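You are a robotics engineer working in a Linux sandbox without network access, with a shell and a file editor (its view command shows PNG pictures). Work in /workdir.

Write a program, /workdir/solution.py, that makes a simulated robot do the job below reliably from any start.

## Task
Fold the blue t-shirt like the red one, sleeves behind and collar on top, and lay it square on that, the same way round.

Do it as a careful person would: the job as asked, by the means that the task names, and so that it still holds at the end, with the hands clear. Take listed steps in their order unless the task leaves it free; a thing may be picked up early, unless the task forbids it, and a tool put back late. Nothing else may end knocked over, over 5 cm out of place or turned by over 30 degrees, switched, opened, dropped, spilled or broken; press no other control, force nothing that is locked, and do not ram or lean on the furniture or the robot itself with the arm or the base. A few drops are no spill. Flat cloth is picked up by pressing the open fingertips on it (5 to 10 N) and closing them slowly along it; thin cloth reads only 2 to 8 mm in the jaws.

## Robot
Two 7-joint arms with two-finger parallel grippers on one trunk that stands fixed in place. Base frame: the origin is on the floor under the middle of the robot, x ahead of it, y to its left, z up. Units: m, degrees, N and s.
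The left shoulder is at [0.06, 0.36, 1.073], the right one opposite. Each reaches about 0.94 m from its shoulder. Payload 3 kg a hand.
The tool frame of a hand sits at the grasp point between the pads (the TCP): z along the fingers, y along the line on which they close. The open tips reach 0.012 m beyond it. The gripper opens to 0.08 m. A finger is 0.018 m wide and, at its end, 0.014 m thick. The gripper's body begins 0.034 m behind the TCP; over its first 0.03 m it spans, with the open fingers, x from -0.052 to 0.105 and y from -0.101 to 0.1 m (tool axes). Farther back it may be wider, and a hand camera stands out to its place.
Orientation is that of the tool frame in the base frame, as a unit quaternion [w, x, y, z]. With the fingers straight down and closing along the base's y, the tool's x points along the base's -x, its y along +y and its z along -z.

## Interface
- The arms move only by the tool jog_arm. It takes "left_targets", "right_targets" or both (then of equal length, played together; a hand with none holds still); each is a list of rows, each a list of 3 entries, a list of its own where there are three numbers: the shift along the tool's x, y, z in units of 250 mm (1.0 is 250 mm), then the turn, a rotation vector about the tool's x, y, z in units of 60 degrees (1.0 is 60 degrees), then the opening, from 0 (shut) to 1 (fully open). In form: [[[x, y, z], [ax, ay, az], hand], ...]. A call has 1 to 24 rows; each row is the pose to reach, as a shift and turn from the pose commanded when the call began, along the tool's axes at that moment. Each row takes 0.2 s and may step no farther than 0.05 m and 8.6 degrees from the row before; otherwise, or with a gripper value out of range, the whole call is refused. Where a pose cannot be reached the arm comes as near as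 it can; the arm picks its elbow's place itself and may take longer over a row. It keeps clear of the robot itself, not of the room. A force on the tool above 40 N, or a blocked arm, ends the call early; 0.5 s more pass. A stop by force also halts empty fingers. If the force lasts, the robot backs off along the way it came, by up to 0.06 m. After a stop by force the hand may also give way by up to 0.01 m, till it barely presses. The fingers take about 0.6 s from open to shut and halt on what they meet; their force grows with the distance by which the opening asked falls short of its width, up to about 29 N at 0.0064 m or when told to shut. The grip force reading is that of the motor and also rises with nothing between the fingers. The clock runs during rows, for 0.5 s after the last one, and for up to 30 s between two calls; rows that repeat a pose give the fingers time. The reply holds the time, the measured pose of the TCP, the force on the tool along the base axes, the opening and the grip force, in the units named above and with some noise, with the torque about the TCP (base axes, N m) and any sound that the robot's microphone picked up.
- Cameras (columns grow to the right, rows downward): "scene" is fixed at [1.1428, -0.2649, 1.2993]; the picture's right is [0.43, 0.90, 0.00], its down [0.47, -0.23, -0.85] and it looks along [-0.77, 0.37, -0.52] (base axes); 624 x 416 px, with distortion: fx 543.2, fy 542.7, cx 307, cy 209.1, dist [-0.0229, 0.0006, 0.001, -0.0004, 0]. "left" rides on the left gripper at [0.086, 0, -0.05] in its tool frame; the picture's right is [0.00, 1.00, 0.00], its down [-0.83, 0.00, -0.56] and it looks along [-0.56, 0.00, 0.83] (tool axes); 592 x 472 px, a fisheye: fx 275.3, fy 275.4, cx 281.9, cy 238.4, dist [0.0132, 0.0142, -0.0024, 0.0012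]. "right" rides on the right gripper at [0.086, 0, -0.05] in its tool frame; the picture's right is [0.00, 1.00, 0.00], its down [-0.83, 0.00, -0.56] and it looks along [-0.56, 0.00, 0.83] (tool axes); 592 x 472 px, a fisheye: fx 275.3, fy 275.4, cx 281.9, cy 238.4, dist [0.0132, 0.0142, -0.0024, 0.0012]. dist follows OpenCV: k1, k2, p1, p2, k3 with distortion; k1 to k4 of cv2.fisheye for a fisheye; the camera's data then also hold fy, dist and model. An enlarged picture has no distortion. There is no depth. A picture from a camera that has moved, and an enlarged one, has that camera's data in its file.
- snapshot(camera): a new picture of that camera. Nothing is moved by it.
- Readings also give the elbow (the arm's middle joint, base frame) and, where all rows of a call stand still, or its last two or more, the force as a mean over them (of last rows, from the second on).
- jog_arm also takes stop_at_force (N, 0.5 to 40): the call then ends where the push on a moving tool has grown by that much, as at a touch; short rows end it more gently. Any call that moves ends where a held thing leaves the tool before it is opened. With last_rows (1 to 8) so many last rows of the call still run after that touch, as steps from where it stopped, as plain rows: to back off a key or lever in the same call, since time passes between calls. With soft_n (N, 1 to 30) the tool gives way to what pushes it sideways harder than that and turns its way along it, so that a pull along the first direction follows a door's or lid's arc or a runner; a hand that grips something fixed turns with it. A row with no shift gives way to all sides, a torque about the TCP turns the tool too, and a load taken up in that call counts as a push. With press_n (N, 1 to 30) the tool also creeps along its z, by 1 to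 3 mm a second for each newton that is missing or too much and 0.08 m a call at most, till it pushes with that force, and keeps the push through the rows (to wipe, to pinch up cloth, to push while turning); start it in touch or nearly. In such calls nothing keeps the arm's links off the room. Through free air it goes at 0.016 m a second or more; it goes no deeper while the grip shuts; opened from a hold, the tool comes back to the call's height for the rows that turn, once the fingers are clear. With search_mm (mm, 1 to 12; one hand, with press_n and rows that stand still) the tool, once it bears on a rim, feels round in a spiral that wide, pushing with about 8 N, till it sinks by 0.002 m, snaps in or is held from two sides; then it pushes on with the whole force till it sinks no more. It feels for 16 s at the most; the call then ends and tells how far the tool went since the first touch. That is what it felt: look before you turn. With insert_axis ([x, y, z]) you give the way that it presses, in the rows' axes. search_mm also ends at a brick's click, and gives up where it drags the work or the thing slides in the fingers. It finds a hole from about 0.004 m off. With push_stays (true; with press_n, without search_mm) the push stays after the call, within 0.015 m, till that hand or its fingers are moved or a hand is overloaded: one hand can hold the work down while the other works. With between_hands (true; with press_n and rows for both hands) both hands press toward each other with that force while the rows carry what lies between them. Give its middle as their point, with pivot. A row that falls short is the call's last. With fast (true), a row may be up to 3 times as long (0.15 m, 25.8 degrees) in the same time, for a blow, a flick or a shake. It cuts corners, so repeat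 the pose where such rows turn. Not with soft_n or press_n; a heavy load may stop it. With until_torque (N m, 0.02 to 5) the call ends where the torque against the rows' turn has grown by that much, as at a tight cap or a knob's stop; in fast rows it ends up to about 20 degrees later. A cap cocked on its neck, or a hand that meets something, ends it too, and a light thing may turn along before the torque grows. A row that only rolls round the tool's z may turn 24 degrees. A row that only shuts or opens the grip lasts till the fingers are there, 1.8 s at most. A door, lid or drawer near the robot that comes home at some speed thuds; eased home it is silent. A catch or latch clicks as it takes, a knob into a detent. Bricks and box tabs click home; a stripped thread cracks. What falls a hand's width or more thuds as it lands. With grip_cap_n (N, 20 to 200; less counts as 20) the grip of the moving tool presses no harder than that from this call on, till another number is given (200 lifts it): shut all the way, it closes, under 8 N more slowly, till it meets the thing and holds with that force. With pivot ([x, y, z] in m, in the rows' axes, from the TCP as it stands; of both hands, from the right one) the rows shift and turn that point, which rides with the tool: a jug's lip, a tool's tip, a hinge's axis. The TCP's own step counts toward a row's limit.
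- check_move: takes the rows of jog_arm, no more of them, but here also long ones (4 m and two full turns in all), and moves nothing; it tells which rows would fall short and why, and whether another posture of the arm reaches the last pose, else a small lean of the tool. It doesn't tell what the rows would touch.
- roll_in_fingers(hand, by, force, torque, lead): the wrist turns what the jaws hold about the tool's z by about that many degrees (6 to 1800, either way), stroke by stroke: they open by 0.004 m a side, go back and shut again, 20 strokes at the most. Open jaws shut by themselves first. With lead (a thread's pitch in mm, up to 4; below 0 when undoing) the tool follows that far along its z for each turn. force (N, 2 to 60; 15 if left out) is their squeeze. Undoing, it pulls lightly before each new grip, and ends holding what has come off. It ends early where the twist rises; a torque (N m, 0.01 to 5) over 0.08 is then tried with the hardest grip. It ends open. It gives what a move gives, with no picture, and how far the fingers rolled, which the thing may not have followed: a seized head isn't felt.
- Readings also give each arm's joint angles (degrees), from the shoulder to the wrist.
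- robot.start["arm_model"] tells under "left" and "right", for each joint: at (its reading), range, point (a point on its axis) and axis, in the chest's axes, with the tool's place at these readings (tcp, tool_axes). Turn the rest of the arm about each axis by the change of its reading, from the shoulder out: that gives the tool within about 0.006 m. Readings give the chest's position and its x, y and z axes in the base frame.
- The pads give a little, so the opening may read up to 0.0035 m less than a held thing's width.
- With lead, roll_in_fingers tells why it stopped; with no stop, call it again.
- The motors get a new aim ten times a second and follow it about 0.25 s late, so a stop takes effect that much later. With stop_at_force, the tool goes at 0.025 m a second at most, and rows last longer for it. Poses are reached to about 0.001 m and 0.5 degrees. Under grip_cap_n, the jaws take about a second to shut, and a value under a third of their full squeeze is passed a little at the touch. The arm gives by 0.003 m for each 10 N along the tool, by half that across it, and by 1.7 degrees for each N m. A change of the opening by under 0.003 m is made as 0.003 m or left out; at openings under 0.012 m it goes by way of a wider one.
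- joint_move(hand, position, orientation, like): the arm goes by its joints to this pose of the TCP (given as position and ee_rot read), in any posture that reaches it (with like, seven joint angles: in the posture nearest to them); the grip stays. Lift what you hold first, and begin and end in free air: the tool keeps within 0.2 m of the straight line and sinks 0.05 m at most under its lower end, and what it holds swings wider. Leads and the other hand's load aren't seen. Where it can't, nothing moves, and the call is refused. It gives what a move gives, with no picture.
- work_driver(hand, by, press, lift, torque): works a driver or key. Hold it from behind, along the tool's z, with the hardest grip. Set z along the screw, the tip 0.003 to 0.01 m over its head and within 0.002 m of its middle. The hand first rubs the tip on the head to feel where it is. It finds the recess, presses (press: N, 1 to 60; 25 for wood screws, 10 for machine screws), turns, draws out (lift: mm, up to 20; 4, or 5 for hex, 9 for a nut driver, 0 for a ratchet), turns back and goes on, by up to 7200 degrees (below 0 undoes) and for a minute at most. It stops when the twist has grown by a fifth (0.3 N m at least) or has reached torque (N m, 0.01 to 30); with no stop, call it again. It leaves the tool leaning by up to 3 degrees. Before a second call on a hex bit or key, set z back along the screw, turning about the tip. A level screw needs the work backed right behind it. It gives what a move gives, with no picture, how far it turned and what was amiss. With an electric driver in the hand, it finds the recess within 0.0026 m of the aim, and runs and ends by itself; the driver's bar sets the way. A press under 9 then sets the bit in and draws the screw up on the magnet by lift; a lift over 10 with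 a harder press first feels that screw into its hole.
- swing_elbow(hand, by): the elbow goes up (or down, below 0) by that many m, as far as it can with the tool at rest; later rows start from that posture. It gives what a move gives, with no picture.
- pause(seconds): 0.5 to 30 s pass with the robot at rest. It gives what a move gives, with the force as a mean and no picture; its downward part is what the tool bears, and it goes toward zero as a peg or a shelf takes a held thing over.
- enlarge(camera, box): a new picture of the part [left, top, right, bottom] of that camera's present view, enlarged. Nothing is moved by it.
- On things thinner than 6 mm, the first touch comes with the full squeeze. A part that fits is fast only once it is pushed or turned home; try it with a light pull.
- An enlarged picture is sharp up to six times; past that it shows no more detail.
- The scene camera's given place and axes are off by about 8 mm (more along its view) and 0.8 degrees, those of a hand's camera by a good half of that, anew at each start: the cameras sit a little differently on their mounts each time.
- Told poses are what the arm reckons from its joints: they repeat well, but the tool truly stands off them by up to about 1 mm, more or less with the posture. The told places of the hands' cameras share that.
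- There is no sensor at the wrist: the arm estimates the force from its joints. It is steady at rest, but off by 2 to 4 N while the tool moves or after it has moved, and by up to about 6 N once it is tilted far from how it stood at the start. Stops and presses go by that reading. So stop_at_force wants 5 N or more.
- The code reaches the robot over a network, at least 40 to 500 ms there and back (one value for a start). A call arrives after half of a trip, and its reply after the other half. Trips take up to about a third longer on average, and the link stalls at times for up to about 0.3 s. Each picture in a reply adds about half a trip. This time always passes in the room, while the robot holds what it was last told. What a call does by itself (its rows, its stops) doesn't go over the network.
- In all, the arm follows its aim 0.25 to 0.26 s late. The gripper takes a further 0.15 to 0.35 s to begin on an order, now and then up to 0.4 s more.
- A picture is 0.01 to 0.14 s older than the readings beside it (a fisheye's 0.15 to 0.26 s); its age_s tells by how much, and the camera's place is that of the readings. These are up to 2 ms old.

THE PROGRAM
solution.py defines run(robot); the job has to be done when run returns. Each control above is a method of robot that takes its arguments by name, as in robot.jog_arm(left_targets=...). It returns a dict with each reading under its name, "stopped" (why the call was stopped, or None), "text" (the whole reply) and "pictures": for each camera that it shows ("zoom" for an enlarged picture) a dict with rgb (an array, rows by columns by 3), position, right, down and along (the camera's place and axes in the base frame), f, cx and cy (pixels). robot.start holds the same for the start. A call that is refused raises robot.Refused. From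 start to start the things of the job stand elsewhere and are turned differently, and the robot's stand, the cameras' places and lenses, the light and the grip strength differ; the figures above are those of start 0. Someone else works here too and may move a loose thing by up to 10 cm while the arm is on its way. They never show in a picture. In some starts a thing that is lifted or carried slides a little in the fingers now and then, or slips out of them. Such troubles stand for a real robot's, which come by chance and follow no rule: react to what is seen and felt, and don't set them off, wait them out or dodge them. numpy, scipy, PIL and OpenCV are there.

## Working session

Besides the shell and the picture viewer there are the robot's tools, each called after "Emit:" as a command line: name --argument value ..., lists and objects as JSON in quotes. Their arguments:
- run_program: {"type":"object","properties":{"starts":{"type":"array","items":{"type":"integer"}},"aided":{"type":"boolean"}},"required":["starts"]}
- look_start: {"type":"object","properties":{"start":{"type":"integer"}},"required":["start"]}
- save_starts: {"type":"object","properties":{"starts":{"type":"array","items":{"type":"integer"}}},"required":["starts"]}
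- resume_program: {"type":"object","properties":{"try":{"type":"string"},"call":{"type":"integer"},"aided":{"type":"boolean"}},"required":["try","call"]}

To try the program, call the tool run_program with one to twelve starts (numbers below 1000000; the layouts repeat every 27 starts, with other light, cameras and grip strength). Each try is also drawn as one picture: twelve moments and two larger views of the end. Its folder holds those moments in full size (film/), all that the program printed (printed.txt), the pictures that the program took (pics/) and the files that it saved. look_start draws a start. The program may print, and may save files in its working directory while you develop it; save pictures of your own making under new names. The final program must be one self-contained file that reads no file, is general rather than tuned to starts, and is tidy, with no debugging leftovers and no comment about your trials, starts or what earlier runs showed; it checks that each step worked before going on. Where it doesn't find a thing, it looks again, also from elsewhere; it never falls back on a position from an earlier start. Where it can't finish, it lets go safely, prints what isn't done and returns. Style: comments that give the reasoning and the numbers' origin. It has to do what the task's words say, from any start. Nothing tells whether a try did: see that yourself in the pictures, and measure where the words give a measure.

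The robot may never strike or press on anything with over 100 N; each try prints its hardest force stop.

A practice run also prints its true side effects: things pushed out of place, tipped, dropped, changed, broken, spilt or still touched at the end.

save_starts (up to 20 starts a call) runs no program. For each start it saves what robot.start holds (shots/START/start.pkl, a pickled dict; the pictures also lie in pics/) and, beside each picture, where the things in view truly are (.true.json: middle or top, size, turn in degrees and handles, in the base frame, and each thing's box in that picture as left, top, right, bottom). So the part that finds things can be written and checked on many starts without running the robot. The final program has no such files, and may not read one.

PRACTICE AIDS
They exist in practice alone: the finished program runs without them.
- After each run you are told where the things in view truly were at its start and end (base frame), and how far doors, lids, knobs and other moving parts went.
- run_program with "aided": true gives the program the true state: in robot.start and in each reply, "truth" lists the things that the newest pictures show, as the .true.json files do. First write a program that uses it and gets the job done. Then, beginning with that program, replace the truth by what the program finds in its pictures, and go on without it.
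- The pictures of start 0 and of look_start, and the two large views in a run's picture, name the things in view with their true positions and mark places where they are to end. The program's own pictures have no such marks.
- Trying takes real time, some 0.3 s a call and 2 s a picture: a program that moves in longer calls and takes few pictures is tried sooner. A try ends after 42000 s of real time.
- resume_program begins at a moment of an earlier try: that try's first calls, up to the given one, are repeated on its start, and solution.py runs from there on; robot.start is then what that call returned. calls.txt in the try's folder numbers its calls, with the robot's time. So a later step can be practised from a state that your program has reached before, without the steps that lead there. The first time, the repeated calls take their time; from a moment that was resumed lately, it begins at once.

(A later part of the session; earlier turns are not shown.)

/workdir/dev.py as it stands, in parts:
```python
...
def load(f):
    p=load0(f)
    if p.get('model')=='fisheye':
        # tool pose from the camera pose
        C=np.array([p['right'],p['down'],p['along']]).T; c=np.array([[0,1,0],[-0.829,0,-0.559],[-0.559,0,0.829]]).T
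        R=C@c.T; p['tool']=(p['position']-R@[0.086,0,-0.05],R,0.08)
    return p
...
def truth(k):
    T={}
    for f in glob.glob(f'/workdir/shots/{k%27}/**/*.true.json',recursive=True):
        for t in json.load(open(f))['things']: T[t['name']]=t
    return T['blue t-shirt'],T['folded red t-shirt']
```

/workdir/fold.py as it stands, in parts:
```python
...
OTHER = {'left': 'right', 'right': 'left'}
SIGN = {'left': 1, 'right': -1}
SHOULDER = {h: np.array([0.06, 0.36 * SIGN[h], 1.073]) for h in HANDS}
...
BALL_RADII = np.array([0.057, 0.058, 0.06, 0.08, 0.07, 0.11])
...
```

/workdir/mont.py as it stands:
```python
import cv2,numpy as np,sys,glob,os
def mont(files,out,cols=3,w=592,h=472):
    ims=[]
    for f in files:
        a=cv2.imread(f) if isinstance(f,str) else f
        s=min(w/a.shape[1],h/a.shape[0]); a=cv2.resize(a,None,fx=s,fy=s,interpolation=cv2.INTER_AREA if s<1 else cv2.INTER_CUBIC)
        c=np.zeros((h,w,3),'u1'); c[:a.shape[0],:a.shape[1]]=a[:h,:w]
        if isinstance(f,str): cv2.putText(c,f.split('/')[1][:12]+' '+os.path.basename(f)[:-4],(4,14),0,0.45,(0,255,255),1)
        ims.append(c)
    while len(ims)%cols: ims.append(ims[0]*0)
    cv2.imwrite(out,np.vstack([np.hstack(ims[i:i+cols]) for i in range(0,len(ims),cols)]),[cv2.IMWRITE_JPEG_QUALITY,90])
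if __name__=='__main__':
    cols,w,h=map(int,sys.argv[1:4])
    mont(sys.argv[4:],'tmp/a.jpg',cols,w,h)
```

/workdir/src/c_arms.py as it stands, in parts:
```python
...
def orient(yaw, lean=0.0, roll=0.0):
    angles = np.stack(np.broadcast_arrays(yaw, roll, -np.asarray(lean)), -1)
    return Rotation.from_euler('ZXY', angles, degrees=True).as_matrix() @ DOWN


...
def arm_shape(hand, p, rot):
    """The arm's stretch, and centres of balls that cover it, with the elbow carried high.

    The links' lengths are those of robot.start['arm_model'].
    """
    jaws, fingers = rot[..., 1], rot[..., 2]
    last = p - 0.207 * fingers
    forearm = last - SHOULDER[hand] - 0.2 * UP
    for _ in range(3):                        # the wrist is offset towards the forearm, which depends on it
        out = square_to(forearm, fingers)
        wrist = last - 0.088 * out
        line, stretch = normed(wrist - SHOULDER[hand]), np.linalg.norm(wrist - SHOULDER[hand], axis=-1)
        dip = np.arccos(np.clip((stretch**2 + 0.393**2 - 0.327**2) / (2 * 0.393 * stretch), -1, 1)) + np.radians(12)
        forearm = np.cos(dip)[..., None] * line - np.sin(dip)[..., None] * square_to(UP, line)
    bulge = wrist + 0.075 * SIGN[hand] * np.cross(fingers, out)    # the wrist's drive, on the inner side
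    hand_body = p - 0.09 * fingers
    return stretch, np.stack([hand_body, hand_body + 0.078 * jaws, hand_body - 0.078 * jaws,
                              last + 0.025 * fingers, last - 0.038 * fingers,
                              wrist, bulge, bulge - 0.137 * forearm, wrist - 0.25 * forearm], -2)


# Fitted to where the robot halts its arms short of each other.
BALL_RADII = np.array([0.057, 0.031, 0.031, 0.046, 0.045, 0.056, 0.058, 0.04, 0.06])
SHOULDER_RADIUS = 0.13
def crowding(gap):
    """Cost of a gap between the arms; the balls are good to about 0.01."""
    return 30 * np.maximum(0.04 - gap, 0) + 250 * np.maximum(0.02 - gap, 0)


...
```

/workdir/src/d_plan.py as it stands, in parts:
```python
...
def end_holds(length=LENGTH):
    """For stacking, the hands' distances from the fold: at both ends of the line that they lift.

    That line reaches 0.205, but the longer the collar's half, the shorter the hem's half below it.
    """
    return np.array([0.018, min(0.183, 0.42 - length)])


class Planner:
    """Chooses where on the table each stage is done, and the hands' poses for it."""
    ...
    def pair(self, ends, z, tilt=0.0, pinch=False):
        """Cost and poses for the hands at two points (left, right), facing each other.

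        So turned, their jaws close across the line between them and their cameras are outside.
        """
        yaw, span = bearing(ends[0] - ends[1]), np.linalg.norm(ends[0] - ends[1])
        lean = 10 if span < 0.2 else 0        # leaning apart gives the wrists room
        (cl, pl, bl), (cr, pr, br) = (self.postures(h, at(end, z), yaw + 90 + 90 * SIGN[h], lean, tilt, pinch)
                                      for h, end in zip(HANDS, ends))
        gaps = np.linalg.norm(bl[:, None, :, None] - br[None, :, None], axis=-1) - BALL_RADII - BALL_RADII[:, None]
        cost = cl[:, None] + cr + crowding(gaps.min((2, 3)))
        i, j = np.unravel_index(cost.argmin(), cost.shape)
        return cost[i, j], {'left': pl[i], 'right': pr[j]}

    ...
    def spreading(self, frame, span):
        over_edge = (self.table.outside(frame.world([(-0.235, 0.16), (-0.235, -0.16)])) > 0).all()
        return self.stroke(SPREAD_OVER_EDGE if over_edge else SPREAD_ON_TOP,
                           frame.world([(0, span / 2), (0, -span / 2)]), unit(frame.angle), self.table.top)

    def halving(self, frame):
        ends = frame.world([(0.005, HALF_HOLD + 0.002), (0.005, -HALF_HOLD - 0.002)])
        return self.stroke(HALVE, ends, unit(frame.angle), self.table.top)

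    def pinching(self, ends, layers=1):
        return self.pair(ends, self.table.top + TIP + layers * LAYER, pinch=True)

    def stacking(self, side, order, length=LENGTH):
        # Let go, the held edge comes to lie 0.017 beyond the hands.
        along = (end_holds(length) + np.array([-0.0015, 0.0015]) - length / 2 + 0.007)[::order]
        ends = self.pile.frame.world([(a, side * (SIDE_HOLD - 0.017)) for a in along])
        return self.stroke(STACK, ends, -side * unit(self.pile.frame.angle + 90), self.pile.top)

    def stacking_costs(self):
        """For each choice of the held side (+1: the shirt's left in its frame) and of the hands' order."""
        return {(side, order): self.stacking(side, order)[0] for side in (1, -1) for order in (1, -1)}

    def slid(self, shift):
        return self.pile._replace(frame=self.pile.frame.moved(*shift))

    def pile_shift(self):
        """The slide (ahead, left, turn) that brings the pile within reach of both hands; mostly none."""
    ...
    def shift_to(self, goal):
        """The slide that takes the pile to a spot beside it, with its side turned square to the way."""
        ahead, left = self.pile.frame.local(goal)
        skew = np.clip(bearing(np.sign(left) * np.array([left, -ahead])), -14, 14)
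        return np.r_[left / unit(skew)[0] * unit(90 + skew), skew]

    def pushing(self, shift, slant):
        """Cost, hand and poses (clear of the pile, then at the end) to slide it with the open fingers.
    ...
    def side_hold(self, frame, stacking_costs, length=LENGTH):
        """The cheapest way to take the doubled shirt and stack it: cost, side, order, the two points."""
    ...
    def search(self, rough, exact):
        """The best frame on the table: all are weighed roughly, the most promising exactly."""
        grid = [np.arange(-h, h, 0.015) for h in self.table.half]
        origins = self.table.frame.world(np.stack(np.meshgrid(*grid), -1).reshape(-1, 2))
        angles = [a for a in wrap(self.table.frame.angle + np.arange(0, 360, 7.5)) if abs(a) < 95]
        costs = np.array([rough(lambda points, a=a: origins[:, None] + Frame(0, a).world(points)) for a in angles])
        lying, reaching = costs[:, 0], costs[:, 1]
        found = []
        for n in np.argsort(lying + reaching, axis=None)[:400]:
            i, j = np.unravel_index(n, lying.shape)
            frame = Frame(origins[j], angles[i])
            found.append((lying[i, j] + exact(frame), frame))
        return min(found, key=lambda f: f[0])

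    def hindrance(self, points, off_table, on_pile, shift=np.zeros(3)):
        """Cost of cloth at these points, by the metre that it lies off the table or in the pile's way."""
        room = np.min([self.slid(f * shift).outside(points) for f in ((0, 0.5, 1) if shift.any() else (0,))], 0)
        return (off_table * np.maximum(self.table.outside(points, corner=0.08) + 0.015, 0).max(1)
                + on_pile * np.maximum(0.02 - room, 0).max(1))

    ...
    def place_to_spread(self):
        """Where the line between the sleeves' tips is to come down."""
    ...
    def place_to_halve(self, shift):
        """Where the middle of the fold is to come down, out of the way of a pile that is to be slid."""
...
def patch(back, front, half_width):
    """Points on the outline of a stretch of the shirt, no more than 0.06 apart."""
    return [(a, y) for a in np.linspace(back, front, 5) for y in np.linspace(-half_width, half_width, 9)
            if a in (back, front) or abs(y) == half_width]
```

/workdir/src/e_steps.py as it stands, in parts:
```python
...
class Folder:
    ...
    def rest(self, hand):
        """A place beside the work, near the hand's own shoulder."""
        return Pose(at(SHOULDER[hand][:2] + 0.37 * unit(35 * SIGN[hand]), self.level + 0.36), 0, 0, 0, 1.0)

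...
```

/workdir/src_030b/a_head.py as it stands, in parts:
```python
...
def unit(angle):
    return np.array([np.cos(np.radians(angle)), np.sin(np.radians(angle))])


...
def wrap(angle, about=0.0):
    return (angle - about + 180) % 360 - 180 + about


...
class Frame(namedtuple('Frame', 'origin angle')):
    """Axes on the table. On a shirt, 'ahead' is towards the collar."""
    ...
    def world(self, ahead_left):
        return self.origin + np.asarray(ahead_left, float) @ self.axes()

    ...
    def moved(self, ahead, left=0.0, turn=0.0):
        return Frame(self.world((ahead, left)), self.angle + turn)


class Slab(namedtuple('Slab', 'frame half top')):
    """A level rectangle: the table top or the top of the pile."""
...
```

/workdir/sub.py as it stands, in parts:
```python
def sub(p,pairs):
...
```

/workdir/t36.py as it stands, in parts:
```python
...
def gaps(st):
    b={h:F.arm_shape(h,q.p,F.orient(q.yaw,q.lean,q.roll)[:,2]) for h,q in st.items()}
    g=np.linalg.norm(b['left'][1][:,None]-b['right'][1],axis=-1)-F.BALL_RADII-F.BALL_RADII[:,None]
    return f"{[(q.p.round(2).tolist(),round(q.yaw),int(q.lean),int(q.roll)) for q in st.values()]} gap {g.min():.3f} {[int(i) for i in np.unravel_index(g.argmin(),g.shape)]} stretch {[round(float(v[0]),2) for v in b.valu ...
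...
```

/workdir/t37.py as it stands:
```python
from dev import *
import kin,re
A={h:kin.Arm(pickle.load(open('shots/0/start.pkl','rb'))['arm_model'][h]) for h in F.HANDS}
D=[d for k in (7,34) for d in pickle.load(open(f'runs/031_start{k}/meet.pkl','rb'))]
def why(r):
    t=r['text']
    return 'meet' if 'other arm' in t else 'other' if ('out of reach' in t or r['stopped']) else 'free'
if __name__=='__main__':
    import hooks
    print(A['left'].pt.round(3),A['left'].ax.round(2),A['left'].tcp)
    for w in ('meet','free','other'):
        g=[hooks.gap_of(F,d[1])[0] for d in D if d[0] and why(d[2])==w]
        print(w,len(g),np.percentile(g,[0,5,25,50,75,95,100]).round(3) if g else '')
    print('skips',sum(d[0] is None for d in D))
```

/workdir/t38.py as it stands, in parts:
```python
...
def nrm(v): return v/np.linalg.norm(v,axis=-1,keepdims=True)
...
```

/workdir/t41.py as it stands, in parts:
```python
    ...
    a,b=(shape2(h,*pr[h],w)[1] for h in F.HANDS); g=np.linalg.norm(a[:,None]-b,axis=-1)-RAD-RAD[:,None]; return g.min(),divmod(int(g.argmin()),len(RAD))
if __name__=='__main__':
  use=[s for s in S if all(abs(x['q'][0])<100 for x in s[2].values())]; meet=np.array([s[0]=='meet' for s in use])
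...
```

```bash
cd /workdir && cat > t42.py <<'E'
from dev import *
import sys,time,fold_old as O
def planner(M,k,jit=None):
    fs=sorted(f for f in glob.glob('runs/*/state.pkl') if int(f.split('start')[1].split('/')[0].split('_')[0])%27==k)
    for f in fs[::-1]:
        try: P=pickle.load(open(f,'rb'))['planner']
        except Exception: continue
        if P is not None: break
    r=truth(k)[1]; ang=F.wrap(r['yaw']+90+0.5); j=np.zeros(6) if jit is None else np.random.default_rng(jit).normal(0,1,6)
    T=P.table
    return M.Planner(M.Slab(M.Frame(T.frame.origin+0.004*j[:2],T.frame.angle),T.half,T.top),M.Slab(M.Frame(np.array(r['centre'][:2])+0.002*j[3:5],ang+j[5]),P.pile.half,0.77))
def gap(st):
    b={h:F.arm_shape(h,q.p,F.orient(q.yaw,q.lean,q.roll)) for h,q in st.items()}
    g=(np.linalg.norm(b['left'][1][:,None]-b['right'][1],axis=-1)-F.BALL_RADII-F.BALL_RADII[:,None]).min()
    s=min((np.linalg.norm((b[h][1]-F.SHOULDER[F.OTHER[h]])[:,:2],axis=-1)-F.BALL_RADII-F.SHOULDER_RADIUS).min() for h in b)
    return g,s,-max(v[0] for v in b.values())
def G(sts): return '('+' '.join(f'{int(1000*x):3d}' for x in np.min([gap(s) for s in sts],0)*[1,1,-1])+')'
def fr(f): return f'[{f.origin[0]:.2f} {f.origin[1]:5.2f} {f.angle:4.0f}]'
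def report(M,k,jit=None):
    P=planner(M,k,jit); t=time.time(); sh=P.pile_shift(); c1,f1=P.place_to_spread(); c2,f2=P.place_to_halve(sh); t=time.time()-t
    Q=M.Planner(P.table,P.slid(sh)); c,side,order,ends=Q.side_hold(f2.moved(0.01),Q.stacking_costs()); cs,sts=Q.stacking(side,order)
    print(f"{k:2d} {'new' if M is F else 'old'} {t:2.0f}s sp {c1:.1f}{fr(f1)}{G(P.spreading(f1,0.45)[1])} ha {c2:.1f}{fr(f2)}{G(P.halving(f2)[1])} st {side:2d},{order:2d} pin{G([Q.pinching(ends,2)[1]])} {cs:.1f}{G(sts)}",*[f'{int(q.lean)}/{int(q.roll)}/{int(1000*(q.p[2]-0.794))}' for q in sts[-1].values()],fr(Q.pile.frame) if sh.any() else '',flush=True)
if __name__=='__main__':
    for k in eval(sys.argv[1]):
        if len(sys.argv)>2:
            for j in range(int(sys.argv[2])): report(F,k,j)
        else: report(O,k); report(F,k)
E
export OMP_NUM_THREADS=1; python3 t42.py "range(0,14)" > tmp/p1.txt & python3 t42.py "range(14,27)" > tmp/p2.txt; wait; cat tmp/p1.txt tmp/p2.txt
```

```text
 0 old 10s sp 0.4[0.75 -0.03   45](136 210 696) ha 0.7[0.63 -0.11   38]( 60 327 697) st  1,-1 pin( 26 359 664) 0.6( 23  89 602) 14/35/8 14/-10/0 
 0 new 20s sp 0.4[0.75 -0.03   45](136 210 695) ha 0.5[0.63 -0.11   38]( 60 327 691) st  1,-1 pin( 41 359 673) 0.2( 38  61 632) 10/30/7 10/-20/0 
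 1 old 10s sp 0.1[0.71 -0.02   45](176 200 687) ha 0.4[0.58 -0.12   38]( 60 282 676) st  1,-1 pin( 27 335 621) 0.4( 24  16 550) 14/15/0 14/-15/0 
 1 new 19s sp 0.1[0.71 -0.02   45](176 200 687) ha 0.6[0.58 -0.12   38]( 60 282 676) st  1,-1 pin( 41 335 629) 0.5( 39  38 534) 10/30/7 5/0/0 
 2 old 10s sp 0.1[0.71 -0.12   45](154 135 683) ha 0.3[0.58 -0.19   38]( 62 232 656) st  1,-1 pin( 32 373 647) 0.3( 25 118 558) 10/30/7 10/-15/0 
 2 new 18s sp 0.1[0.71 -0.12   45](154 135 683) ha 0.3[0.59 -0.25   45]( 44 173 662) st  1,-1 pin( 44 392 650) 0.2( 41  73 558) 10/30/7 10/-30/7 
 3 old 10s sp 0.1[0.70 -0.10   45](157 140 674) ha 0.4[0.58 -0.17   30]( 60 272 651) st  1,-1 pin( 26 365 666) 0.4( 26  99 565) 14/30/7 14/-15/0 
 3 new 22s sp 0.1[0.70 -0.10   45](157 140 674) ha 0.3[0.56 -0.21   45]( 54 182 639) st  1,-1 pin( 40 385 605) 0.2( 40  55 598) 10/30/7 10/-30/7 
 4 old  9s sp 0.0[0.71 -0.04   45](172 186 685) ha 0.7[0.56 -0.15   45]( 61 236 660) st  1,-1 pin( 33 332 582) 0.6( 33  67 609) 10/-5/0 10/-30/7 
 4 new 20s sp 0.0[0.71 -0.04   45](172 186 685) ha 0.4[0.59 -0.14   52]( 51 235 689) st  1,-1 pin( 39 341 575) 0.3( 45  67 609) 5/25/5 10/-30/7 
 5 old 11s sp 1.3[0.56 -0.42   -8](173 102 676) ha 2.4[0.50 -0.49   75]( 37  -1 697) st  1,-1 pin( 14 131 667) 0.6(-37 242 658) 14/35/8 14/-10/0 
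 5 new 19s sp 1.3[0.56 -0.42   -8](173 102 676) ha 0.5[0.37 -0.43   -8]( 89  41 693) st  1, 1 pin( 49  43 688) 0.3( 38  86 584) 14/-20/0 10/30/7 
 6 old 10s sp 0.2[0.74 -0.16   45](131 118 693) ha 0.4[0.63 -0.25   45]( 41 199 694) st  1,-1 pin( 45 418 687) 0.3( 25 139 586) 10/30/7 14/-15/0 
 6 new 20s sp 0.2[0.74 -0.16   45](131 118 693) ha 0.3[0.62 -0.28   45]( 40 173 690) st  1,-1 pin( 43 396 694) 0.2( 39  95 586) 10/30/7 10/-30/7 
 7 old 14s sp 0.0[0.77 -0.03    0](238 431 581) ha 2.7[0.69 -0.24   75]( -4 200 698) st  1,-1 pin(-10 383 625) 1.0( 22 249 693) 10/30/7 14/20/3 [0.69  0.12  -10]
 7 new 26s sp 0.0[0.77 -0.03    0](238 431 581) ha 4.6[0.68 -0.24   68]( 40 192 694) st  1,-1 pin(  2 393 636) 0.8( 22 245 693) 10/30/7 14/5/0 [0.69  0.12  -10]
 8 old 12s sp 0.2[0.72 -0.01   45](178 216 696) ha 0.9[0.61 -0.06   30]( 72 363 695) st  1,-1 pin( 22 322 654) 0.8( 25  63 620) 14/30/7 14/0/0 
 8 new 19s sp 0.2[0.72 -0.01   45](155 216 693) ha 0.5[0.61 -0.06   30]( 72 363 695) st  1,-1 pin( 39 322 664) 0.4( 38  43 650) 10/30/7 10/-10/0 
 9 old 10s sp 0.1[0.69 -0.07   45](164 147 660) ha 0.6[0.54 -0.16   52]( 51 191 640) st  1,-1 pin( 41 343 535) 0.6( 29  19 518) 14/-10/0 10/-30/7 
 9 new 18s sp 0.1[0.69 -0.07   45](164 147 660) ha 0.4[0.54 -0.16   52]( 51 191 640) st  1,-1 pin( 41 343 535) 0.4( 38  41 518) -7/20/0 10/-20/0 
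10 old 10s sp 0.1[0.69  0.05   45](187 239 685) ha 0.3[0.53 -0.05   45]( 60 280 668) st -1,-1 pin( 38 420 689) 0.2( 31  10 617) 10/-30/7 10/30/7 
10 new 18s sp 0.1[0.69  0.05   45](187 239 685) ha 0.4[0.53 -0.05   45]( 60 280 668) st -1,-1 pin( 50 416 689) 0.3( 41  40 629) 10/-30/7 14/20/0 
11 old 10s sp 0.2[0.72 -0.05   45](169 183 693) ha 0.4[0.60 -0.18   45]( 57 225 684) st  1,-1 pin( 37 374 628) 0.4( 31  76 568) 14/10/0 10/-30/7 
11 new 17s sp 0.2[0.73 -0.06   45](147 180 691) ha 0.3[0.62 -0.20   45]( 52 221 690) st  1,-1 pin( 39 401 656) 0.2( 40  76 568) 10/30/7 10/-30/7 
12 old 10s sp 1.2[0.77 -0.14   45](129 150 695) ha 0.6[0.65 -0.23   45]( 35 220 694) st  1,-1 pin( 30 423 690) 0.2( 30 172 633) 10/30/7 10/-30/7 
12 new 22s sp 1.3[0.77 -0.14   45](129 150 694) ha 0.7[0.65 -0.23   45]( 39 220 694) st  1,-1 pin( 42 423 690) 0.2( 39 172 633) 10/30/7 10/-30/7 
13 old 12s sp 0.2[0.72 -0.05   45](170 181 692) ha 0.3[0.59 -0.14   52]( 50 233 692) st  1,-1 pin( 38 339 574) 0.3( 26  25 579) 14/15/0 10/-30/7 
13 new 19s sp 0.2[0.72 -0.05   45](170 181 692) ha 0.3[0.60 -0.15   52]( 47 230 690) st  1,-1 pin( 40 352 587) 0.2( 42  59 563) 10/30/7 10/-20/0 
14 old 11s sp 0.2[0.71 -0.10   45](159 149 683) ha 0.7[0.56 -0.22   45]( 50 176 645) st  1,-1 pin( 41 390 620) 0.6( 36 126 496) 10/-10/0 10/-30/7 
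14 new 23s sp 0.2[0.71 -0.10   45](159 149 683) ha 0.3[0.56 -0.22   45]( 50 176 645) st  1,-1 pin( 41 390 620) 0.2( 47 126 496) 10/30/7 10/-30/7 
15 old 13s sp 0.7[0.55 -0.45    0](145  29 643) ha 1.7[0.50 -0.48   68]( 54  21 695) st  1,-1 pin( -4 162 669) 0.5( -4 261 679) 14/35/8 14/-10/0 
15 new 26s sp 0.7[0.55 -0.45    0](158  40 643) ha 0.3[0.37 -0.42    0]( 61  50 692) st  1, 1 pin( 49  41 669) 0.3( 39  84 620) 10/-20/0 14/20/0 
16 old 13s sp 0.1[0.71 -0.11   45](155 139 680) ha 0.3[0.56 -0.22   45]( 52 181 644) st  1,-1 pin( 41 389 614) 0.2( 26 104 553) 10/30/7 10/-20/0 
16 new 24s sp 0.1[0.71 -0.11   45](155 139 680) ha 0.3[0.56 -0.22   45]( 52 181 644) st  1,-1 pin( 41 389 614) 0.2( 42  69 544) 10/30/7 10/-30/7 
17 old 12s sp 0.2[0.71  0.01   45](180 222 691) ha 0.5[0.57 -0.08   45]( 61 281 687) st  1,-1 pin( 28 300 564) 0.4( 26  18 611) 14/5/0 10/-30/7 
17 new 20s sp 0.2[0.71  0.01   45](180 222 691) ha 0.4[0.57 -0.08   45]( 61 281 687) st  1,-1 pin( 40 302 564) 0.2( 42  48 595) 10/30/7 10/-20/0 
18 old 11s sp 0.1[0.70 -0.04   45](173 183 680) ha 0.3[0.57 -0.16   45]( 61 231 662) st  1,-1 pin( 34 340 590) 0.3( 25  61 592) 10/30/7 14/-20/0 
18 new 19s sp 0.1[0.70 -0.04   45](173 183 680) ha 0.3[0.61 -0.20   45]( 53 219 691) st  1,-1 pin( 39 391 645) 0.2( 41  63 592) 10/30/7 10/-20/0 
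19 old  9s sp 1.8[0.53 -0.44    0](140  27 619) ha 3.3[0.44 -0.53   60]( 60 -20 696) st  1,-1 pin(  7 122 695) 0.3( -6 257 694) 10/30/7 14/-20/0 
19 new 19s sp 1.8[0.53 -0.44    0](171  39 619) ha 1.9[0.32 -0.42   -8]( 63  42 693) st  1, 1 pin( 31  26 677) 0.6( 19 116 626) 10/-30/7 14/20/0 
20 old  9s sp 0.1[0.69  0.10   45](215 284 693) ha 14.2[0.56  0.13    0](109 361 655) st -1,-1 pin(-21 326 697) 0.3( 29  39 688) 10/-20/0 10/30/7 
20 new 18s sp 0.1[0.69  0.10   45](215 284 693) ha 1.5[0.59  0.23  -30]( 61 235 652) st -1,-1 pin( 21 247 675) 0.3( 40  39 688) 10/-30/7 14/20/0 
21 old  9s sp 0.1[0.72 -0.08   45](162 164 693) ha 0.3[0.60 -0.19   52]( 39 197 685) st  1,-1 pin( 45 376 598) 0.2( 27  71 546) 10/20/0 10/-30/7 
21 new 20s sp 0.1[0.72 -0.08   45](162 164 693) ha 0.2[0.60 -0.19   52]( 39 197 685) st  1,-1 pin( 45 376 598) 0.2( 40  71 531) 10/30/7 10/-30/7 
22 old 10s sp 0.7[0.75 -0.05   45](156 196 697) ha 0.4[0.63 -0.15   45]( 43 269 697) st  1,-1 pin( 34 376 646) 0.2( 32 110 585) 10/20/0 10/-30/7 
22 new 19s sp 0.7[0.75 -0.05   45](130 196 695) ha 0.5[0.63 -0.15   45]( 43 269 690) st  1,-1 pin( 46 372 646) 0.2( 41 110 585) 10/30/7 10/-30/7 
23 old  9s sp 0.1[0.72 -0.05   45](167 182 696) ha 0.4[0.57 -0.16   45]( 61 231 667) st  1,-1 pin( 35 347 599) 0.4( 32  65 516) 14/0/0 10/-30/0 
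23 new 20s sp 0.1[0.72 -0.05   45](167 182 691) ha 0.1[0.61 -0.15   52]( 50 230 694) st  1,-1 pin( 41 358 592) 0.0( 43  65 516) 10/30/0 10/-30/0 
24 old 10s sp 0.4[0.75 -0.05   45](130 196 694) ha 0.3[0.62 -0.13   45]( 44 273 696) st  1,-1 pin( 33 359 628) 0.2( 25 109 587) 10/30/7 10/-20/0 
24 new 19s sp 0.5[0.75 -0.05   45](130 196 694) ha 0.4[0.62 -0.13   45]( 44 273 689) st  1,-1 pin( 45 356 628) 0.2( 41  71 576) 10/30/7 10/-30/7 
25 old  9s sp 0.5[0.74  0.03   45](153 248 694) ha 0.8[0.62 -0.07   45]( 55 329 695) st  1,-1 pin( 27 323 608) 0.6( 26  53 624) 10/30/7 14/0/0 
25 new 19s sp 0.5[0.74  0.03   45](153 248 694) ha 0.7[0.62 -0.07   45]( 55 329 693) st  1,-1 pin( 40 318 608) 0.4( 40  41 647) 10/30/7 10/-5/0 
26 old 10s sp 0.3[0.72 -0.10   46](155 141 693) ha 0.3[0.58 -0.25   46]( 42 168 657) st  1,-1 pin( 45 388 644) 0.2( 28  88 540) 10/30/7 10/-30/7 
26 new 18s sp 0.4[0.72 -0.10   46](155 141 693) ha 0.3[0.58 -0.25   46]( 42 168 657) st  1,-1 pin( 45 388 644) 0.2( 38  88 540) 10/30/7 10/-30/7 
```

```bash
cd /workdir && python3 - <<'E'
from sub import sub
sub('src/c_arms.py',[
("""                              last + 0.025 * fingers, last - 0.038 * fingers,
                              wrist, bulge, bulge - 0.137 * forearm, wrist - 0.25 * forearm], -2)""",
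"""                              last + 0.025 * fingers, last - 0.038 * fingers, wrist, bulge,
                              bulge - 0.125 * forearm, wrist - 0.21 * forearm, wrist - 0.31 * forearm], -2)"""),
("0.058, 0.04, 0.06])","0.058, 0.042, 0.062, 0.078])")])
sub('src/d_plan.py',[
("""        found = []
        for n in np.argsort(lying + reaching, axis=None)[:400]:
""","""        # Counting the rank within a heading keeps one heading's many near-equal places from crowding out the rest.
        promise = lying + reaching + 0.02 * (lying + reaching).argsort(1).argsort(1)
        found = []
        for n in np.argsort(promise, axis=None)[:400]:
""")])
E
python3 -c "import dev"; export OMP_NUM_THREADS=1; python3 t42.py "[7,20,0]" 3 > tmp/p1.txt & sleep 2; python3 t42.py "[5,15,19,12]" 3 > tmp/p2.txt; wait; cat tmp/p1.txt tmp/p2.txt
```

```text
 7 new 30s sp 0.0[0.78 -0.01    0](236 445 601) ha 5.2[0.68 -0.24   68]( 39 188 694) st  1,-1 pin(  2 394 636) 1.3( 16 250 693) 10/30/7 14/10/0 [0.69  0.12   -9]
 7 new 30s sp 0.0[0.80 -0.02    0](235 444 610) ha 4.8[0.68 -0.25   68]( 37 183 692) st  1,-1 pin(  1 389 643) 0.8( 24 247 692) 10/30/7 14/10/0 [0.69  0.12   -9]
 7 new 36s sp 0.0[0.80 -0.03    0](235 441 611) ha 4.3[0.68 -0.24   68]( 38 188 693) st  1,-1 pin(  1 393 637) 0.8( 25 247 692) 10/30/7 14/10/0 [0.69  0.12   -8]
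20 new 21s sp 0.1[0.69  0.10   45](214 284 694) ha 0.5[0.56  0.00   45]( 62 335 694) st -1,-1 pin( 45 401 691) 0.3( 40  40 687) 10/-30/7 14/20/0 
20 new 22s sp 0.1[0.69  0.10   45](207 288 691) ha 0.5[0.56  0.01   45]( 62 338 694) st -1,-1 pin( 45 399 690) 0.3( 40  41 693) 10/-30/7 14/20/0 
20 new 21s sp 0.1[0.68  0.11   45](218 286 695) ha 0.5[0.56  0.00   45]( 61 334 693) st -1,-1 pin( 46 402 692) 0.3( 40  39 693) 10/-30/7 14/20/0 
 0 new 21s sp 0.4[0.75 -0.03   45](134 210 694) ha 0.4[0.64 -0.11   38]( 60 326 692) st  1,-1 pin( 41 359 673) 0.2( 40  63 630) 10/30/7 10/-20/0 
 0 new 21s sp 0.4[0.74 -0.04   45](133 201 692) ha 0.4[0.64 -0.10   38]( 60 330 694) st  1,-1 pin( 41 358 673) 0.2( 40  59 631) 10/30/7 10/-20/0 
 0 new 21s sp 0.4[0.75 -0.03   45](133 209 694) ha 0.4[0.62 -0.10   38]( 60 329 694) st  1,-1 pin( 41 348 661) 0.2( 38  58 630) 10/30/7 10/-20/0 
 5 new 21s sp 1.3[0.56 -0.42   -8](148 101 677) ha 0.6[0.34 -0.40  -15](102  40 694) st  1, 1 pin( 48  43 656) 0.3( 40  72 584) 14/-20/0 10/30/7 
 5 new 22s sp 1.2[0.56 -0.41   -8](150 105 671) ha 0.5[0.37 -0.43   -8]( 89  44 691) st  1, 1 pin( 49  46 685) 0.3( 41  74 583) 14/-20/0 10/30/7 
 5 new 22s sp 1.4[0.58 -0.40   -8](168 117 674) ha 0.5[0.37 -0.42   -8]( 89  49 695) st  1, 1 pin( 49  49 677) 0.3( 40  73 582) 14/-20/0 10/30/7 
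15 new 22s sp 0.7[0.55 -0.45    0](120  40 643) ha 0.3[0.37 -0.42    0]( 61  50 692) st  1, 1 pin( 49  41 670) 0.3( 40 107 620) 10/-20/0 14/20/0 
15 new 23s sp 0.7[0.55 -0.44    0](122  43 641) ha 0.3[0.37 -0.41    0]( 61  53 694) st  1, 1 pin( 49  43 667) 0.3( 38 107 619) 10/-20/0 14/20/0 
15 new 23s sp 0.7[0.56 -0.43    0](119  49 679) ha 0.3[0.37 -0.40    0]( 62  56 687) st  1, 1 pin( 49  48 658) 0.3( 39 107 618) 10/-20/0 14/20/0 
19 new 26s sp 2.0[0.53 -0.44    0](128  39 620) ha 1.2[0.34 -0.42  -15]( 97  65 693) st  1, 1 pin( 50  38 683) 0.6( 20 122 626) 14/-30/7 14/20/0 
19 new 25s sp 1.7[0.53 -0.43    0](115  41 628) ha 1.1[0.35 -0.43   -8]( 90  53 693) st  1, 1 pin( 49  39 692) 0.6( 21 122 625) 14/-30/7 14/20/0 
19 new 22s sp 2.1[0.50 -0.44    0](126  42 605) ha 1.2[0.34 -0.42  -15]( 96  65 695) st  1, 1 pin( 50  38 685) 0.6( 20 121 624) 14/-30/7 14/20/0 
12 new 22s sp 1.3[0.77 -0.14   45](131 150 695) ha 0.7[0.65 -0.23   45]( 39 220 694) st  1,-1 pin( 42 422 691) 0.2( 40 174 633) 10/30/7 10/-30/7 
12 new 22s sp 1.3[0.77 -0.13   45](124 153 694) ha 0.6[0.65 -0.23   45]( 39 223 694) st  1,-1 pin( 41 424 690) 0.2( 39 170 629) 10/30/7 10/-30/7 
12 new 21s sp 1.2[0.78 -0.15   45](135 150 695) ha 0.6[0.65 -0.23   45]( 38 219 694) st  1,-1 pin( 42 421 692) 0.2( 38 168 626) 10/30/7 10/-30/7 
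```

```bash
cd /workdir && cat > t43.py <<'E'
from t42 import *
P=planner(F,7,1); sh=P.pile_shift(); Q=F.Planner(P.table,P.slid(sh)); sc=Q.stacking_costs(); print(sh,{k:round(float(v),1) for k,v in sc.items()},P.table,P.pile)
def desc(st):
    b={h:F.arm_shape(h,q.p,F.orient(q.yaw,q.lean,q.roll)) for h,q in st.items()}
    g=np.linalg.norm(b['left'][1][:,None]-b['right'][1],axis=-1)-F.BALL_RADII-F.BALL_RADII[:,None]
    return f"{[(q.p.round(3).tolist(),round(q.yaw),int(q.lean),int(q.roll)) for q in st.values()]} gap {g.min():.3f} {divmod(int(g.argmin()),len(g))}"
for o,a in (((0.68,-0.245),67.5),((0.69,-0.26),75),((0.66,-0.22),52),((0.64,-0.2),37),((0.6,-0.16),0),((0.62,-0.18),22),((0.72,-0.26),90)):
    f=F.Frame(np.array(o),a); world=lambda p:f.world(p)[None]
    ly=[float(x[0]) for x in (P.hindrance(world(F.patch(0,0.23,0.11)),60,60,sh),P.hindrance(world(F.patch(0,0.22,0.16)),10,25,sh),P.hindrance(world(F.patch(0.04,0.25,0.2)),3,10,sh))]
    print(o,a,'lying',np.round(ly,1),'halving',round(P.halving(f)[0],1))
    for side in (1,-1):
        ends=f.moved(0.01).world([(x,side*F.SIDE_HOLD) for x in F.end_holds()[::-1]]); c,st=Q.pinching(ends,2); print('   ',side,round(c,1),desc(st),'| no pile',round(P.pinching(ends,2)[0],1))
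E
python3 t43.py; grep -h "stack>take>stay" runs/030_start{520,547,601,628,655}/log.txt runs/029_start{439,466,493}/log.txt | sed 's/, /,/g' | cut -c1-220
```

```text
[-0.06237351 -0.29344428 -3.        ] {(1, 1): 3.9, (1, -1): 0.8, (-1, 1): 4.8, (-1, -1): 0.7} Slab(frame=Frame(origin=array([0.85638234, 0.13828647]), angle=np.float64(0.0)), half=array([0.2815, 0.4165]), top=np.float64(0.7295)) Slab(frame=Frame(origin=array([0.77839369, 0.40681071]), angle=np.float64(-6.053625427635989)), half=array([0.1129991, 0.0913458]), top=0.77)
(0.68, -0.245) 67.5 lying [1.4 0.6 0.6] halving 0.3
    1 6.0 [([0.667, -0.031, 0.752], 248, 5, 0), ([0.604, -0.183, 0.752], 68, 0, 0)] gap 0.001 (6, 6) | no pile 0.7
    -1 26.1 [([0.841, -0.103, 0.752], 248, 14, 0), ([0.778, -0.255, 0.752], 68, 14, 0)] gap 0.025 (6, 6) | no pile 26.1
(0.69, -0.26) 75 lying [1.5 0.6 0.3] halving 0.6
    1 7.6 [([0.649, -0.049, 0.752], 255, 5, 0), ([0.606, -0.209, 0.752], 75, 0, 0)] gap -0.004 (6, 6) | no pile 3.2
    -1 22.8 [([0.831, -0.098, 0.752], 255, 14, 0), ([0.788, -0.257, 0.752], 75, 14, 0)] gap 0.025 (6, 6) | no pile 22.8
(0.66, -0.22) 52 lying [2.9 1.6 1. ] halving 0.2
    1 0.6 [([0.705, -0.01, 0.752], 232, 5, 0), ([0.603, -0.14, 0.752], 52, 10, 0)] gap 0.024 (6, 6) | no pile 0.0
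    -1 32.3 [([0.853, -0.126, 0.752], 232, 10, 0), ([0.751, -0.256, 0.752], 52, 10, 0)] gap 0.026 (6, 6) | no pile 32.3
(0.64, -0.2) 37 lying [3.2 2.  1.2] halving 0.1
    1 1.5 [([0.738, -0.009, 0.752], 217, 5, 0), ([0.606, -0.108, 0.752], 37, 14, 0)] gap 0.029 (6, 3) | no pile 1.5
    -1 35.9 [([0.851, -0.159, 0.752], 217, 5, 0), ([0.719, -0.258, 0.752], 37, 10, 0)] gap 0.022 (7, 6) | no pile 35.9
(0.6, -0.16) 0 lying [1.5 0.8 0.7] halving 0.0
    1 28.8 [([0.793, -0.066, 0.752], 180, -7, 0), ([0.628, -0.066, 0.752], 0, 14, 0)] gap -0.041 (7, 4) | no pile 25.0
    -1 45.1 [([0.793, -0.254, 0.752], 180, 0, 0), ([0.628, -0.254, 0.752], 0, 14, 0)] gap -0.009 (7, 4) | no pile 45.1
(0.62, -0.18) 22 lying [1.7 1.8 1. ] halving 0.0
    1 9.1 [([0.764, -0.021, 0.752], 202, 5, 0), ([0.611, -0.082, 0.752], 22, 14, 0)] gap 0.017 (6, 3) | no pile 9.1
    -1 37.9 [([0.834, -0.195, 0.752], 202, 5, 0), ([0.681, -0.257, 0.752], 22, 14, 0)] gap 0.022 (6, 3) | no pile 37.9
(0.72, -0.26) 90 lying [0.7 0.5 0.2] halving 4.3
    1 1.8 [([0.626, -0.067, 0.752], 270, 5, 0), ([0.626, -0.232, 0.752], 90, 14, 0)] gap 0.016 (6, 6) | no pile 0.8
    -1 18.8 [([0.814, -0.067, 0.752], 270, 5, 0), ([0.814, -0.232, 0.752], 90, 14, 0)] gap 0.015 (6, 6) | no pile 14.5
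129 [1620] t=265.0 stack>take>stay n2 l[0.68,-0.03,0.747] F7.3 w0.0057 e[0.34,0.21,1.17,26,59] r[0.619,-0.177,0.748] F10.0 w0.0059 e[0.33,-0.35,1.26,-3,41] 
135 [1686] t=240.5 stack>take>stay n2 l[0.674,-0.026,0.747] F9.5 w0.0049 e[0.34,0.23,1.17,22,58] r[0.617,-0.176,0.748] F9.1 w0.0081 e[0.33,-0.35,1.26,-3,40] 
125 [1531] t=221.9 stack>take>stay n2 l[0.656,-0.046,0.747] F8.3 w0.0066 e[0.34,0.23,1.18,21,58] r[0.611,-0.2,0.748] F8.3 w0.008 e[0.32,-0.33,1.27,2,38] 
127 [1776] t=240.7 stack>take>stay n2 l[0.673,-0.028,0.747] F8.2 w0.0062 e[0.34,0.22,1.17,26,58] r[0.613,-0.176,0.748] F8.3 w0.0083 e[0.32,-0.34,1.27,-2,40] 
128 [1451] t=241.6 stack>take>stay n2 l[0.681,-0.022,0.747] F7.8 w0.0073 e[0.35,0.24,1.17,19,59] r[0.616,-0.169,0.747] F6.9 w0.0073 e[0.33,-0.35,1.26,-3,41] 
120 [2148] t=257.5 stack>take>stay n2 l[0.645,-0.053,0.747] F7.3 w0.0086 e[0.32,0.19,1.18,33,55] r[0.606,-0.196,0.747] F7.4 w0.005 e[0.32,-0.33,1.27,4,37] 
137 [2370] t=290.5 stack>take>stay n2 l[0.647,-0.054,0.747] F8.1 w0.0079 e[0.33,0.2,1.18,29,56] r[0.606,-0.208,0.748] F8.1 w0.0068 e[0.31,-0.33,1.28,3,37] 
118 [2219] t=253.8 stack>take>stay n2 l[0.646,-0.038,0.747] F7.0 w0.0062 e[0.32,0.2,1.19,32,54] r[0.606,-0.193,0.747] F7.9 w0.0072 e[0.32,-0.33,1.27,2,38] 
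```

```bash
cd /workdir && python3 - <<'E'
from sub import sub
sub('src/d_plan.py',[("crowding(gaps.min((2, 3)))","crowding(gaps.min((2, 3)) + 0.012 * pinch)     # at rest they need less room")])
E
cat > t43.py <<'E'
from t42 import *
P=planner(F,7,int(sys.argv[1]))
for way in (0.26,0.28,0.30,0.32):
  for skew in (0,-6,-12):
    sh=np.r_[-way*F.unit(90+skew),skew+9]; Q=F.Planner(P.table,P.slid(sh)); sc=Q.stacking_costs()
    c2,f2=P.place_to_halve(sh); c,side,order,ends=Q.side_hold(f2.moved(0.01),sc); cs,sts=Q.stacking(side,order); cp,stp=Q.pinching(ends,2)
    print(way,skew,fr(Q.pile.frame),f'back {Q.pushing(Q.shift_to(P.pile.frame.origin),F.SLANT)[0]:.1f} ha {c2:.1f}{fr(f2)}{G(P.halving(f2)[1])} st {side},{order} pin {cp:.1f}{G([stp])} {cs:.1f}{G(sts)}',*[f'{int(q.lean)}/{int(q.roll)}/{int(1000*(q.p[2]-0.794))}' for q in sts[-1].values()],flush=True)
E
python3 -c "import dev"; export OMP_NUM_THREADS=1; python3 t43.py 0 > tmp/p1.txt & sleep 2; python3 t43.py 1 > tmp/p2.txt; wait; cat tmp/p1.txt tmp/p2.txt
```

```text
0.26 0 [0.75  0.15    3] back 11.5 ha 3.5[0.68 -0.24   68]( 39 188 694) st 1,-1 pin 2.4(  2 394 636) 1.0( 23 280 690) 0/30/7 14/15/1
0.26 -6 [0.73  0.15   -3] back 2.1 ha 3.4[0.68 -0.24   68]( 39 188 694) st 1,-1 pin 2.4(  2 394 636) 0.9( 21 257 693) 5/35/8 14/10/0
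0.26 -12 [0.70  0.16   -9] back 0.2 ha 4.5[0.68 -0.22   60]( 26 211 694) st 1,-1 pin 0.6( 11 420 655) 2.1( 11 241 693) 5/25/5 14/15/1
0.28 0 [0.75  0.13    3] back 13.5 ha 4.1[0.68 -0.24   68]( 39 188 694) st 1,-1 pin 2.4(  2 394 636) 0.9( 23 289 694) 0/35/9 10/10/0
0.28 -6 [0.72  0.13   -3] back 3.7 ha 3.6[0.68 -0.24   68]( 39 188 694) st 1,-1 pin 2.4(  2 394 636) 0.9( 30 264 690) 5/30/7 14/10/0
0.28 -12 [0.69  0.14   -9] back 0.2 ha 4.4[0.68 -0.24   68]( 39 188 694) st 1,-1 pin 2.4(  2 394 636) 1.7( 13 244 690) 5/30/7 14/10/0
0.3 0 [0.75  0.11    3] back 15.6 ha 5.0[0.68 -0.27   75]( 40 176 694) st 1,-1 pin 4.0( -3 358 629) 1.0( 23 296 690) 0/35/9 10/10/0
0.3 -6 [0.72  0.11   -3] back 5.4 ha 4.4[0.69 -0.25   75]( 23 183 697) st 1,-1 pin 4.2( -4 375 633) 0.9( 27 267 692) 5/35/8 14/5/0
0.3 -12 [0.69  0.12   -9] back 0.2 ha 4.5[0.69 -0.24   75]( 25 181 700) st 1,-1 pin 4.0( -3 383 625) 1.3( 16 250 693) 10/30/7 14/10/0
0.32 0 [0.75  0.09    3] back 17.7 ha 5.6[0.69 -0.28   82]( 27 187 697) st 1,-1 pin 2.0(  3 339 630) 1.0( 23 300 694) 0/30/7 14/10/0
0.32 -6 [0.71  0.09   -3] back 7.3 ha 5.0[0.68 -0.27   75]( 40 176 694) st 1,-1 pin 4.0( -3 358 629) 0.9( 23 275 694) 5/35/8 14/5/0
0.32 -12 [0.68  0.10   -9] back 0.2 ha 4.7[0.69 -0.25   75]( 23 183 697) st 1,-1 pin 4.2( -4 375 633) 0.7( 30 254 693) 10/30/7 14/10/0
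0.26 0 [0.75  0.15    3] back 10.8 ha 3.6[0.68 -0.23   68]( 38 191 695) st 1,-1 pin 2.4(  2 396 635) 1.0( 23 277 693) 0/30/7 14/15/1
0.26 -6 [0.72  0.15   -3] back 1.5 ha 3.4[0.68 -0.23   68]( 38 191 695) st 1,-1 pin 2.4(  2 396 635) 0.9( 31 254 694) 5/30/7 14/10/0
0.26 -12 [0.70  0.16   -9] back 0.2 ha 3.7[0.68 -0.22   60]( 26 214 695) st 1,-1 pin 0.6( 12 422 654) 1.2( 18 239 693) 5/25/5 14/15/1
0.28 0 [0.75  0.13    3] back 12.9 ha 4.2[0.68 -0.23   68]( 38 191 695) st 1,-1 pin 2.4(  2 396 635) 1.0( 22 286 692) 0/35/9 10/10/0
0.28 -6 [0.72  0.13   -3] back 3.1 ha 3.7[0.68 -0.23   68]( 38 191 695) st 1,-1 pin 2.4(  2 396 635) 0.9( 31 257 694) 5/35/8 14/5/0
0.28 -12 [0.69  0.14   -9] back 0.2 ha 3.6[0.68 -0.23   68]( 38 191 695) st 1,-1 pin 2.4(  2 396 635) 0.9( 22 241 694) 5/30/7 14/10/0
0.3 0 [0.75  0.11    3] back 14.9 ha 5.1[0.68 -0.26   75]( 39 179 696) st 1,-1 pin 4.0( -3 361 628) 0.9( 23 285 695) 5/35/8 14/5/0
0.3 -6 [0.72  0.11   -3] back 4.8 ha 4.6[0.69 -0.25   75]( 24 176 698) st 1,-1 pin 4.2( -4 378 632) 0.9( 28 264 693) 5/35/8 14/5/0
0.3 -12 [0.69  0.12   -9] back 0.2 ha 4.2[0.69 -0.23   75]( 25 184 702) st 1,-1 pin 3.9( -3 386 624) 0.8( 24 247 692) 10/30/7 14/10/0
0.32 0 [0.74  0.09    3] back 17.1 ha 6.0[0.68 -0.28   75]( 38 169 693) st 1,-1 pin 4.2( -4 353 636) 0.9( 23 294 695) 5/35/8 14/5/0
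0.32 -6 [0.71  0.09   -3] back 6.7 ha 5.2[0.68 -0.26   75]( 39 179 696) st 1,-1 pin 4.0( -3 361 628) 0.9( 28 272 692) 5/35/8 14/5/0
0.32 -12 [0.68  0.10   -9] back 0.2 ha 4.8[0.68 -0.25   75]( 27 177 685) st 1,-1 pin 3.8( -2 369 620) 0.7( 27 255 692) 10/30/7 10/10/0
```

```bash
cd /workdir && cat > t44.py <<'E'
from t38 import *
import collections
def true_balls(h,r):
    p,R,J,P=A[h].fk(np.radians(r[h+'_joint angles'])); ax=J[3:].T/0.3; fo=ax[4]*np.sign(ax[4]@(P[4]-P[3])); f=R[:,2]; j=R[:,1]
    last=p-0.207*f; w=P[4]; b=w+0.075*F.SIGN[h]*np.cross(f,nrm(last-w)); hb=p-0.09*f
    Sh=F.SHOULDER[h]; line=nrm(w-Sh); up=nrm(U-line[2]*line); side=np.cross(up,line)*F.SIGN[h]; el=P[3]-Sh
    return np.array([hb,hb+0.078*j,hb-0.078*j,last+0.025*f,last-0.038*f,w,b,b-0.125*fo,w-0.21*fo,w-0.31*fo]),F.arm_shape(h,p,R)[1],np.degrees(np.arctan2(el@side,el@up))
g=lambda a,b:(np.linalg.norm(a[:,None]-b,axis=-1)-F.BALL_RADII-F.BALL_RADII[:,None]).min()
c=collections.defaultdict(list)
import sys
for f in sorted(glob.glob(f'runs/{sys.argv[1]}_*/snaps.pkl')):
    k=int(f.split('start')[1].split('/')[0].split('_')[0])%27; grp='L7' if k==7 else 'B' if k in(5,15,19) else 'A'; last=None
    for fn,s,r in pickle.load(open(f,'rb')):
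        if s in('stack>take>picture','stack>picture','halve>take>picture') and s!=last:
            L,R=(true_balls(h,r) for h in F.HANDS); c[s,grp].append((L[2],R[2],1000*g(L[0],R[0]),1000*g(L[1],R[1]),1000*(g(L[0],R[0])-g(L[1],R[1]))))
        last=s
for k,v in sorted(c.items()): print(k,len(v),*[f'{n}{np.percentile(x,[0,25,50,75,100]).round().astype(int)}' for n,x in zip(('swL','swR','true','model','diff'),np.array(v).T)])
E
python3 t44.py "0[23][0-9]"
```

```text
Traceback (most recent call last):
  File "/workdir/t44.py", line 1, in <module>
    from t38 import *
  File "/workdir/t38.py", line 20, in <module>
    m=shape(h,p,R[:,2]); old=F.arm_shape(h,p,R[:,2])
                             ~~~~~~~~~~~^^^^^^^^^^^^
  File "/workdir/fold.py", line 655, in arm_shape
    bulge = wrist + 0.075 * SIGN[hand] * np.cross(fingers, out)    # the wrist's drive, on the inner side
                                         ~~~~~~~~^^^^^^^^^^^^^^
ValueError: At least one array has zero dimension
```

```bash
cd /workdir && sed -i 's/old=F.arm_shape(h,p,R\[:,2\])/old=F.arm_shape(h,p,R)/' t38.py && python3 t44.py "0[23][0-9]"
```

```text
Traceback (most recent call last):
  File "/workdir/t44.py", line 15, in <module>
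    L,R=(true_balls(h,r) for h in F.HANDS); c[s,grp].append((L[2],R[2],1000*g(L[0],R[0]),1000*g(L[1],R[1]),1000*(g(L[0],R[0])-g(L[1],R[1]))))
    ^^^
  File "/workdir/t44.py", line 15, in <genexpr>
    L,R=(true_balls(h,r) for h in F.HANDS); c[s,grp].append((L[2],R[2],1000*g(L[0],R[0]),1000*g(L[1],R[1]),1000*(g(L[0],R[0])-g(L[1],R[1]))))
         ~~~~~~~~~~^^^^^
  File "/workdir/t44.py", line 4, in true_balls
    p,R,J,P=A[h].fk(np.radians(r[h+'_joint angles'])); ax=J[3:].T/0.3; fo=ax[4]*np.sign(ax[4]@(P[4]-P[3])); f=R[:,2]; j=R[:,1]
                               ~^^^^^^^^^^^^^^^^^^^
KeyError: 'left_joint angles'
```

```bash
cd /workdir && cat > t44.py <<'E'
from dev import *
import collections,re,sys
c=collections.defaultdict(list); U=F.UP; nrm=F.normed
for f in sorted(glob.glob(f'runs/{sys.argv[1]}_*/log.txt')):
    k=int(f.split('start')[1].split('/')[0].split('_')[0])%27; grp='L7' if k==7 else 'B' if k in(5,15,19) else 'A'
    for l in open(f):
        m=re.match(r'\d+ \[\d+\] t=\S+ (\S+) n\S+ l(\[.*?\]).*?e(\[.*?\]) r(\[.*?\]).*?e(\[.*?\])',l)
        if m and m[1] in('stack>take>stay','halve>take>stay'):
            o=[]
            for h,i in(('left',2),('right',4)):
                p=np.array(eval(m[i])); el=np.array(eval(m[i+1])[:3])-F.SHOULDER[h]; w=F.arm_shape(h,p,F.DOWN)[1][5]
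                line=nrm(w-F.SHOULDER[h]); up=nrm(U-line[2]*line); o.append(np.degrees(np.arctan2(el@np.cross(up,line)*F.SIGN[h],el@up)))
            c[m[1],grp].append(o)
for k,v in sorted(c.items()): print(k,len(v),*[np.percentile(x,[0,10,50,90,100]).round().astype(int) for x in np.array(v).T])
E
python3 t44.py "0[23][0-9]"
```

```text
('halve>take>stay', 'A') 23 [-13  -8   6  11  13] [-17 -13  -1   7  16]
('halve>take>stay', 'B') 10 [-15 -10   1   7  12] [-12 -10  -2  19  22]
('halve>take>stay', 'L7') 15 [-5 -4  3  6  9] [-12  -6  -5   9  10]
('stack>take>stay', 'A') 17 [-14 -10  -4  15  68] [-26   5  12  15  17]
('stack>take>stay', 'B') 8 [-3 -2 13 24 25] [-21   0  12  16  19]
('stack>take>stay', 'L7') 14 [-7 -5  7 16 18] [ 8 10 16 18 18]
```

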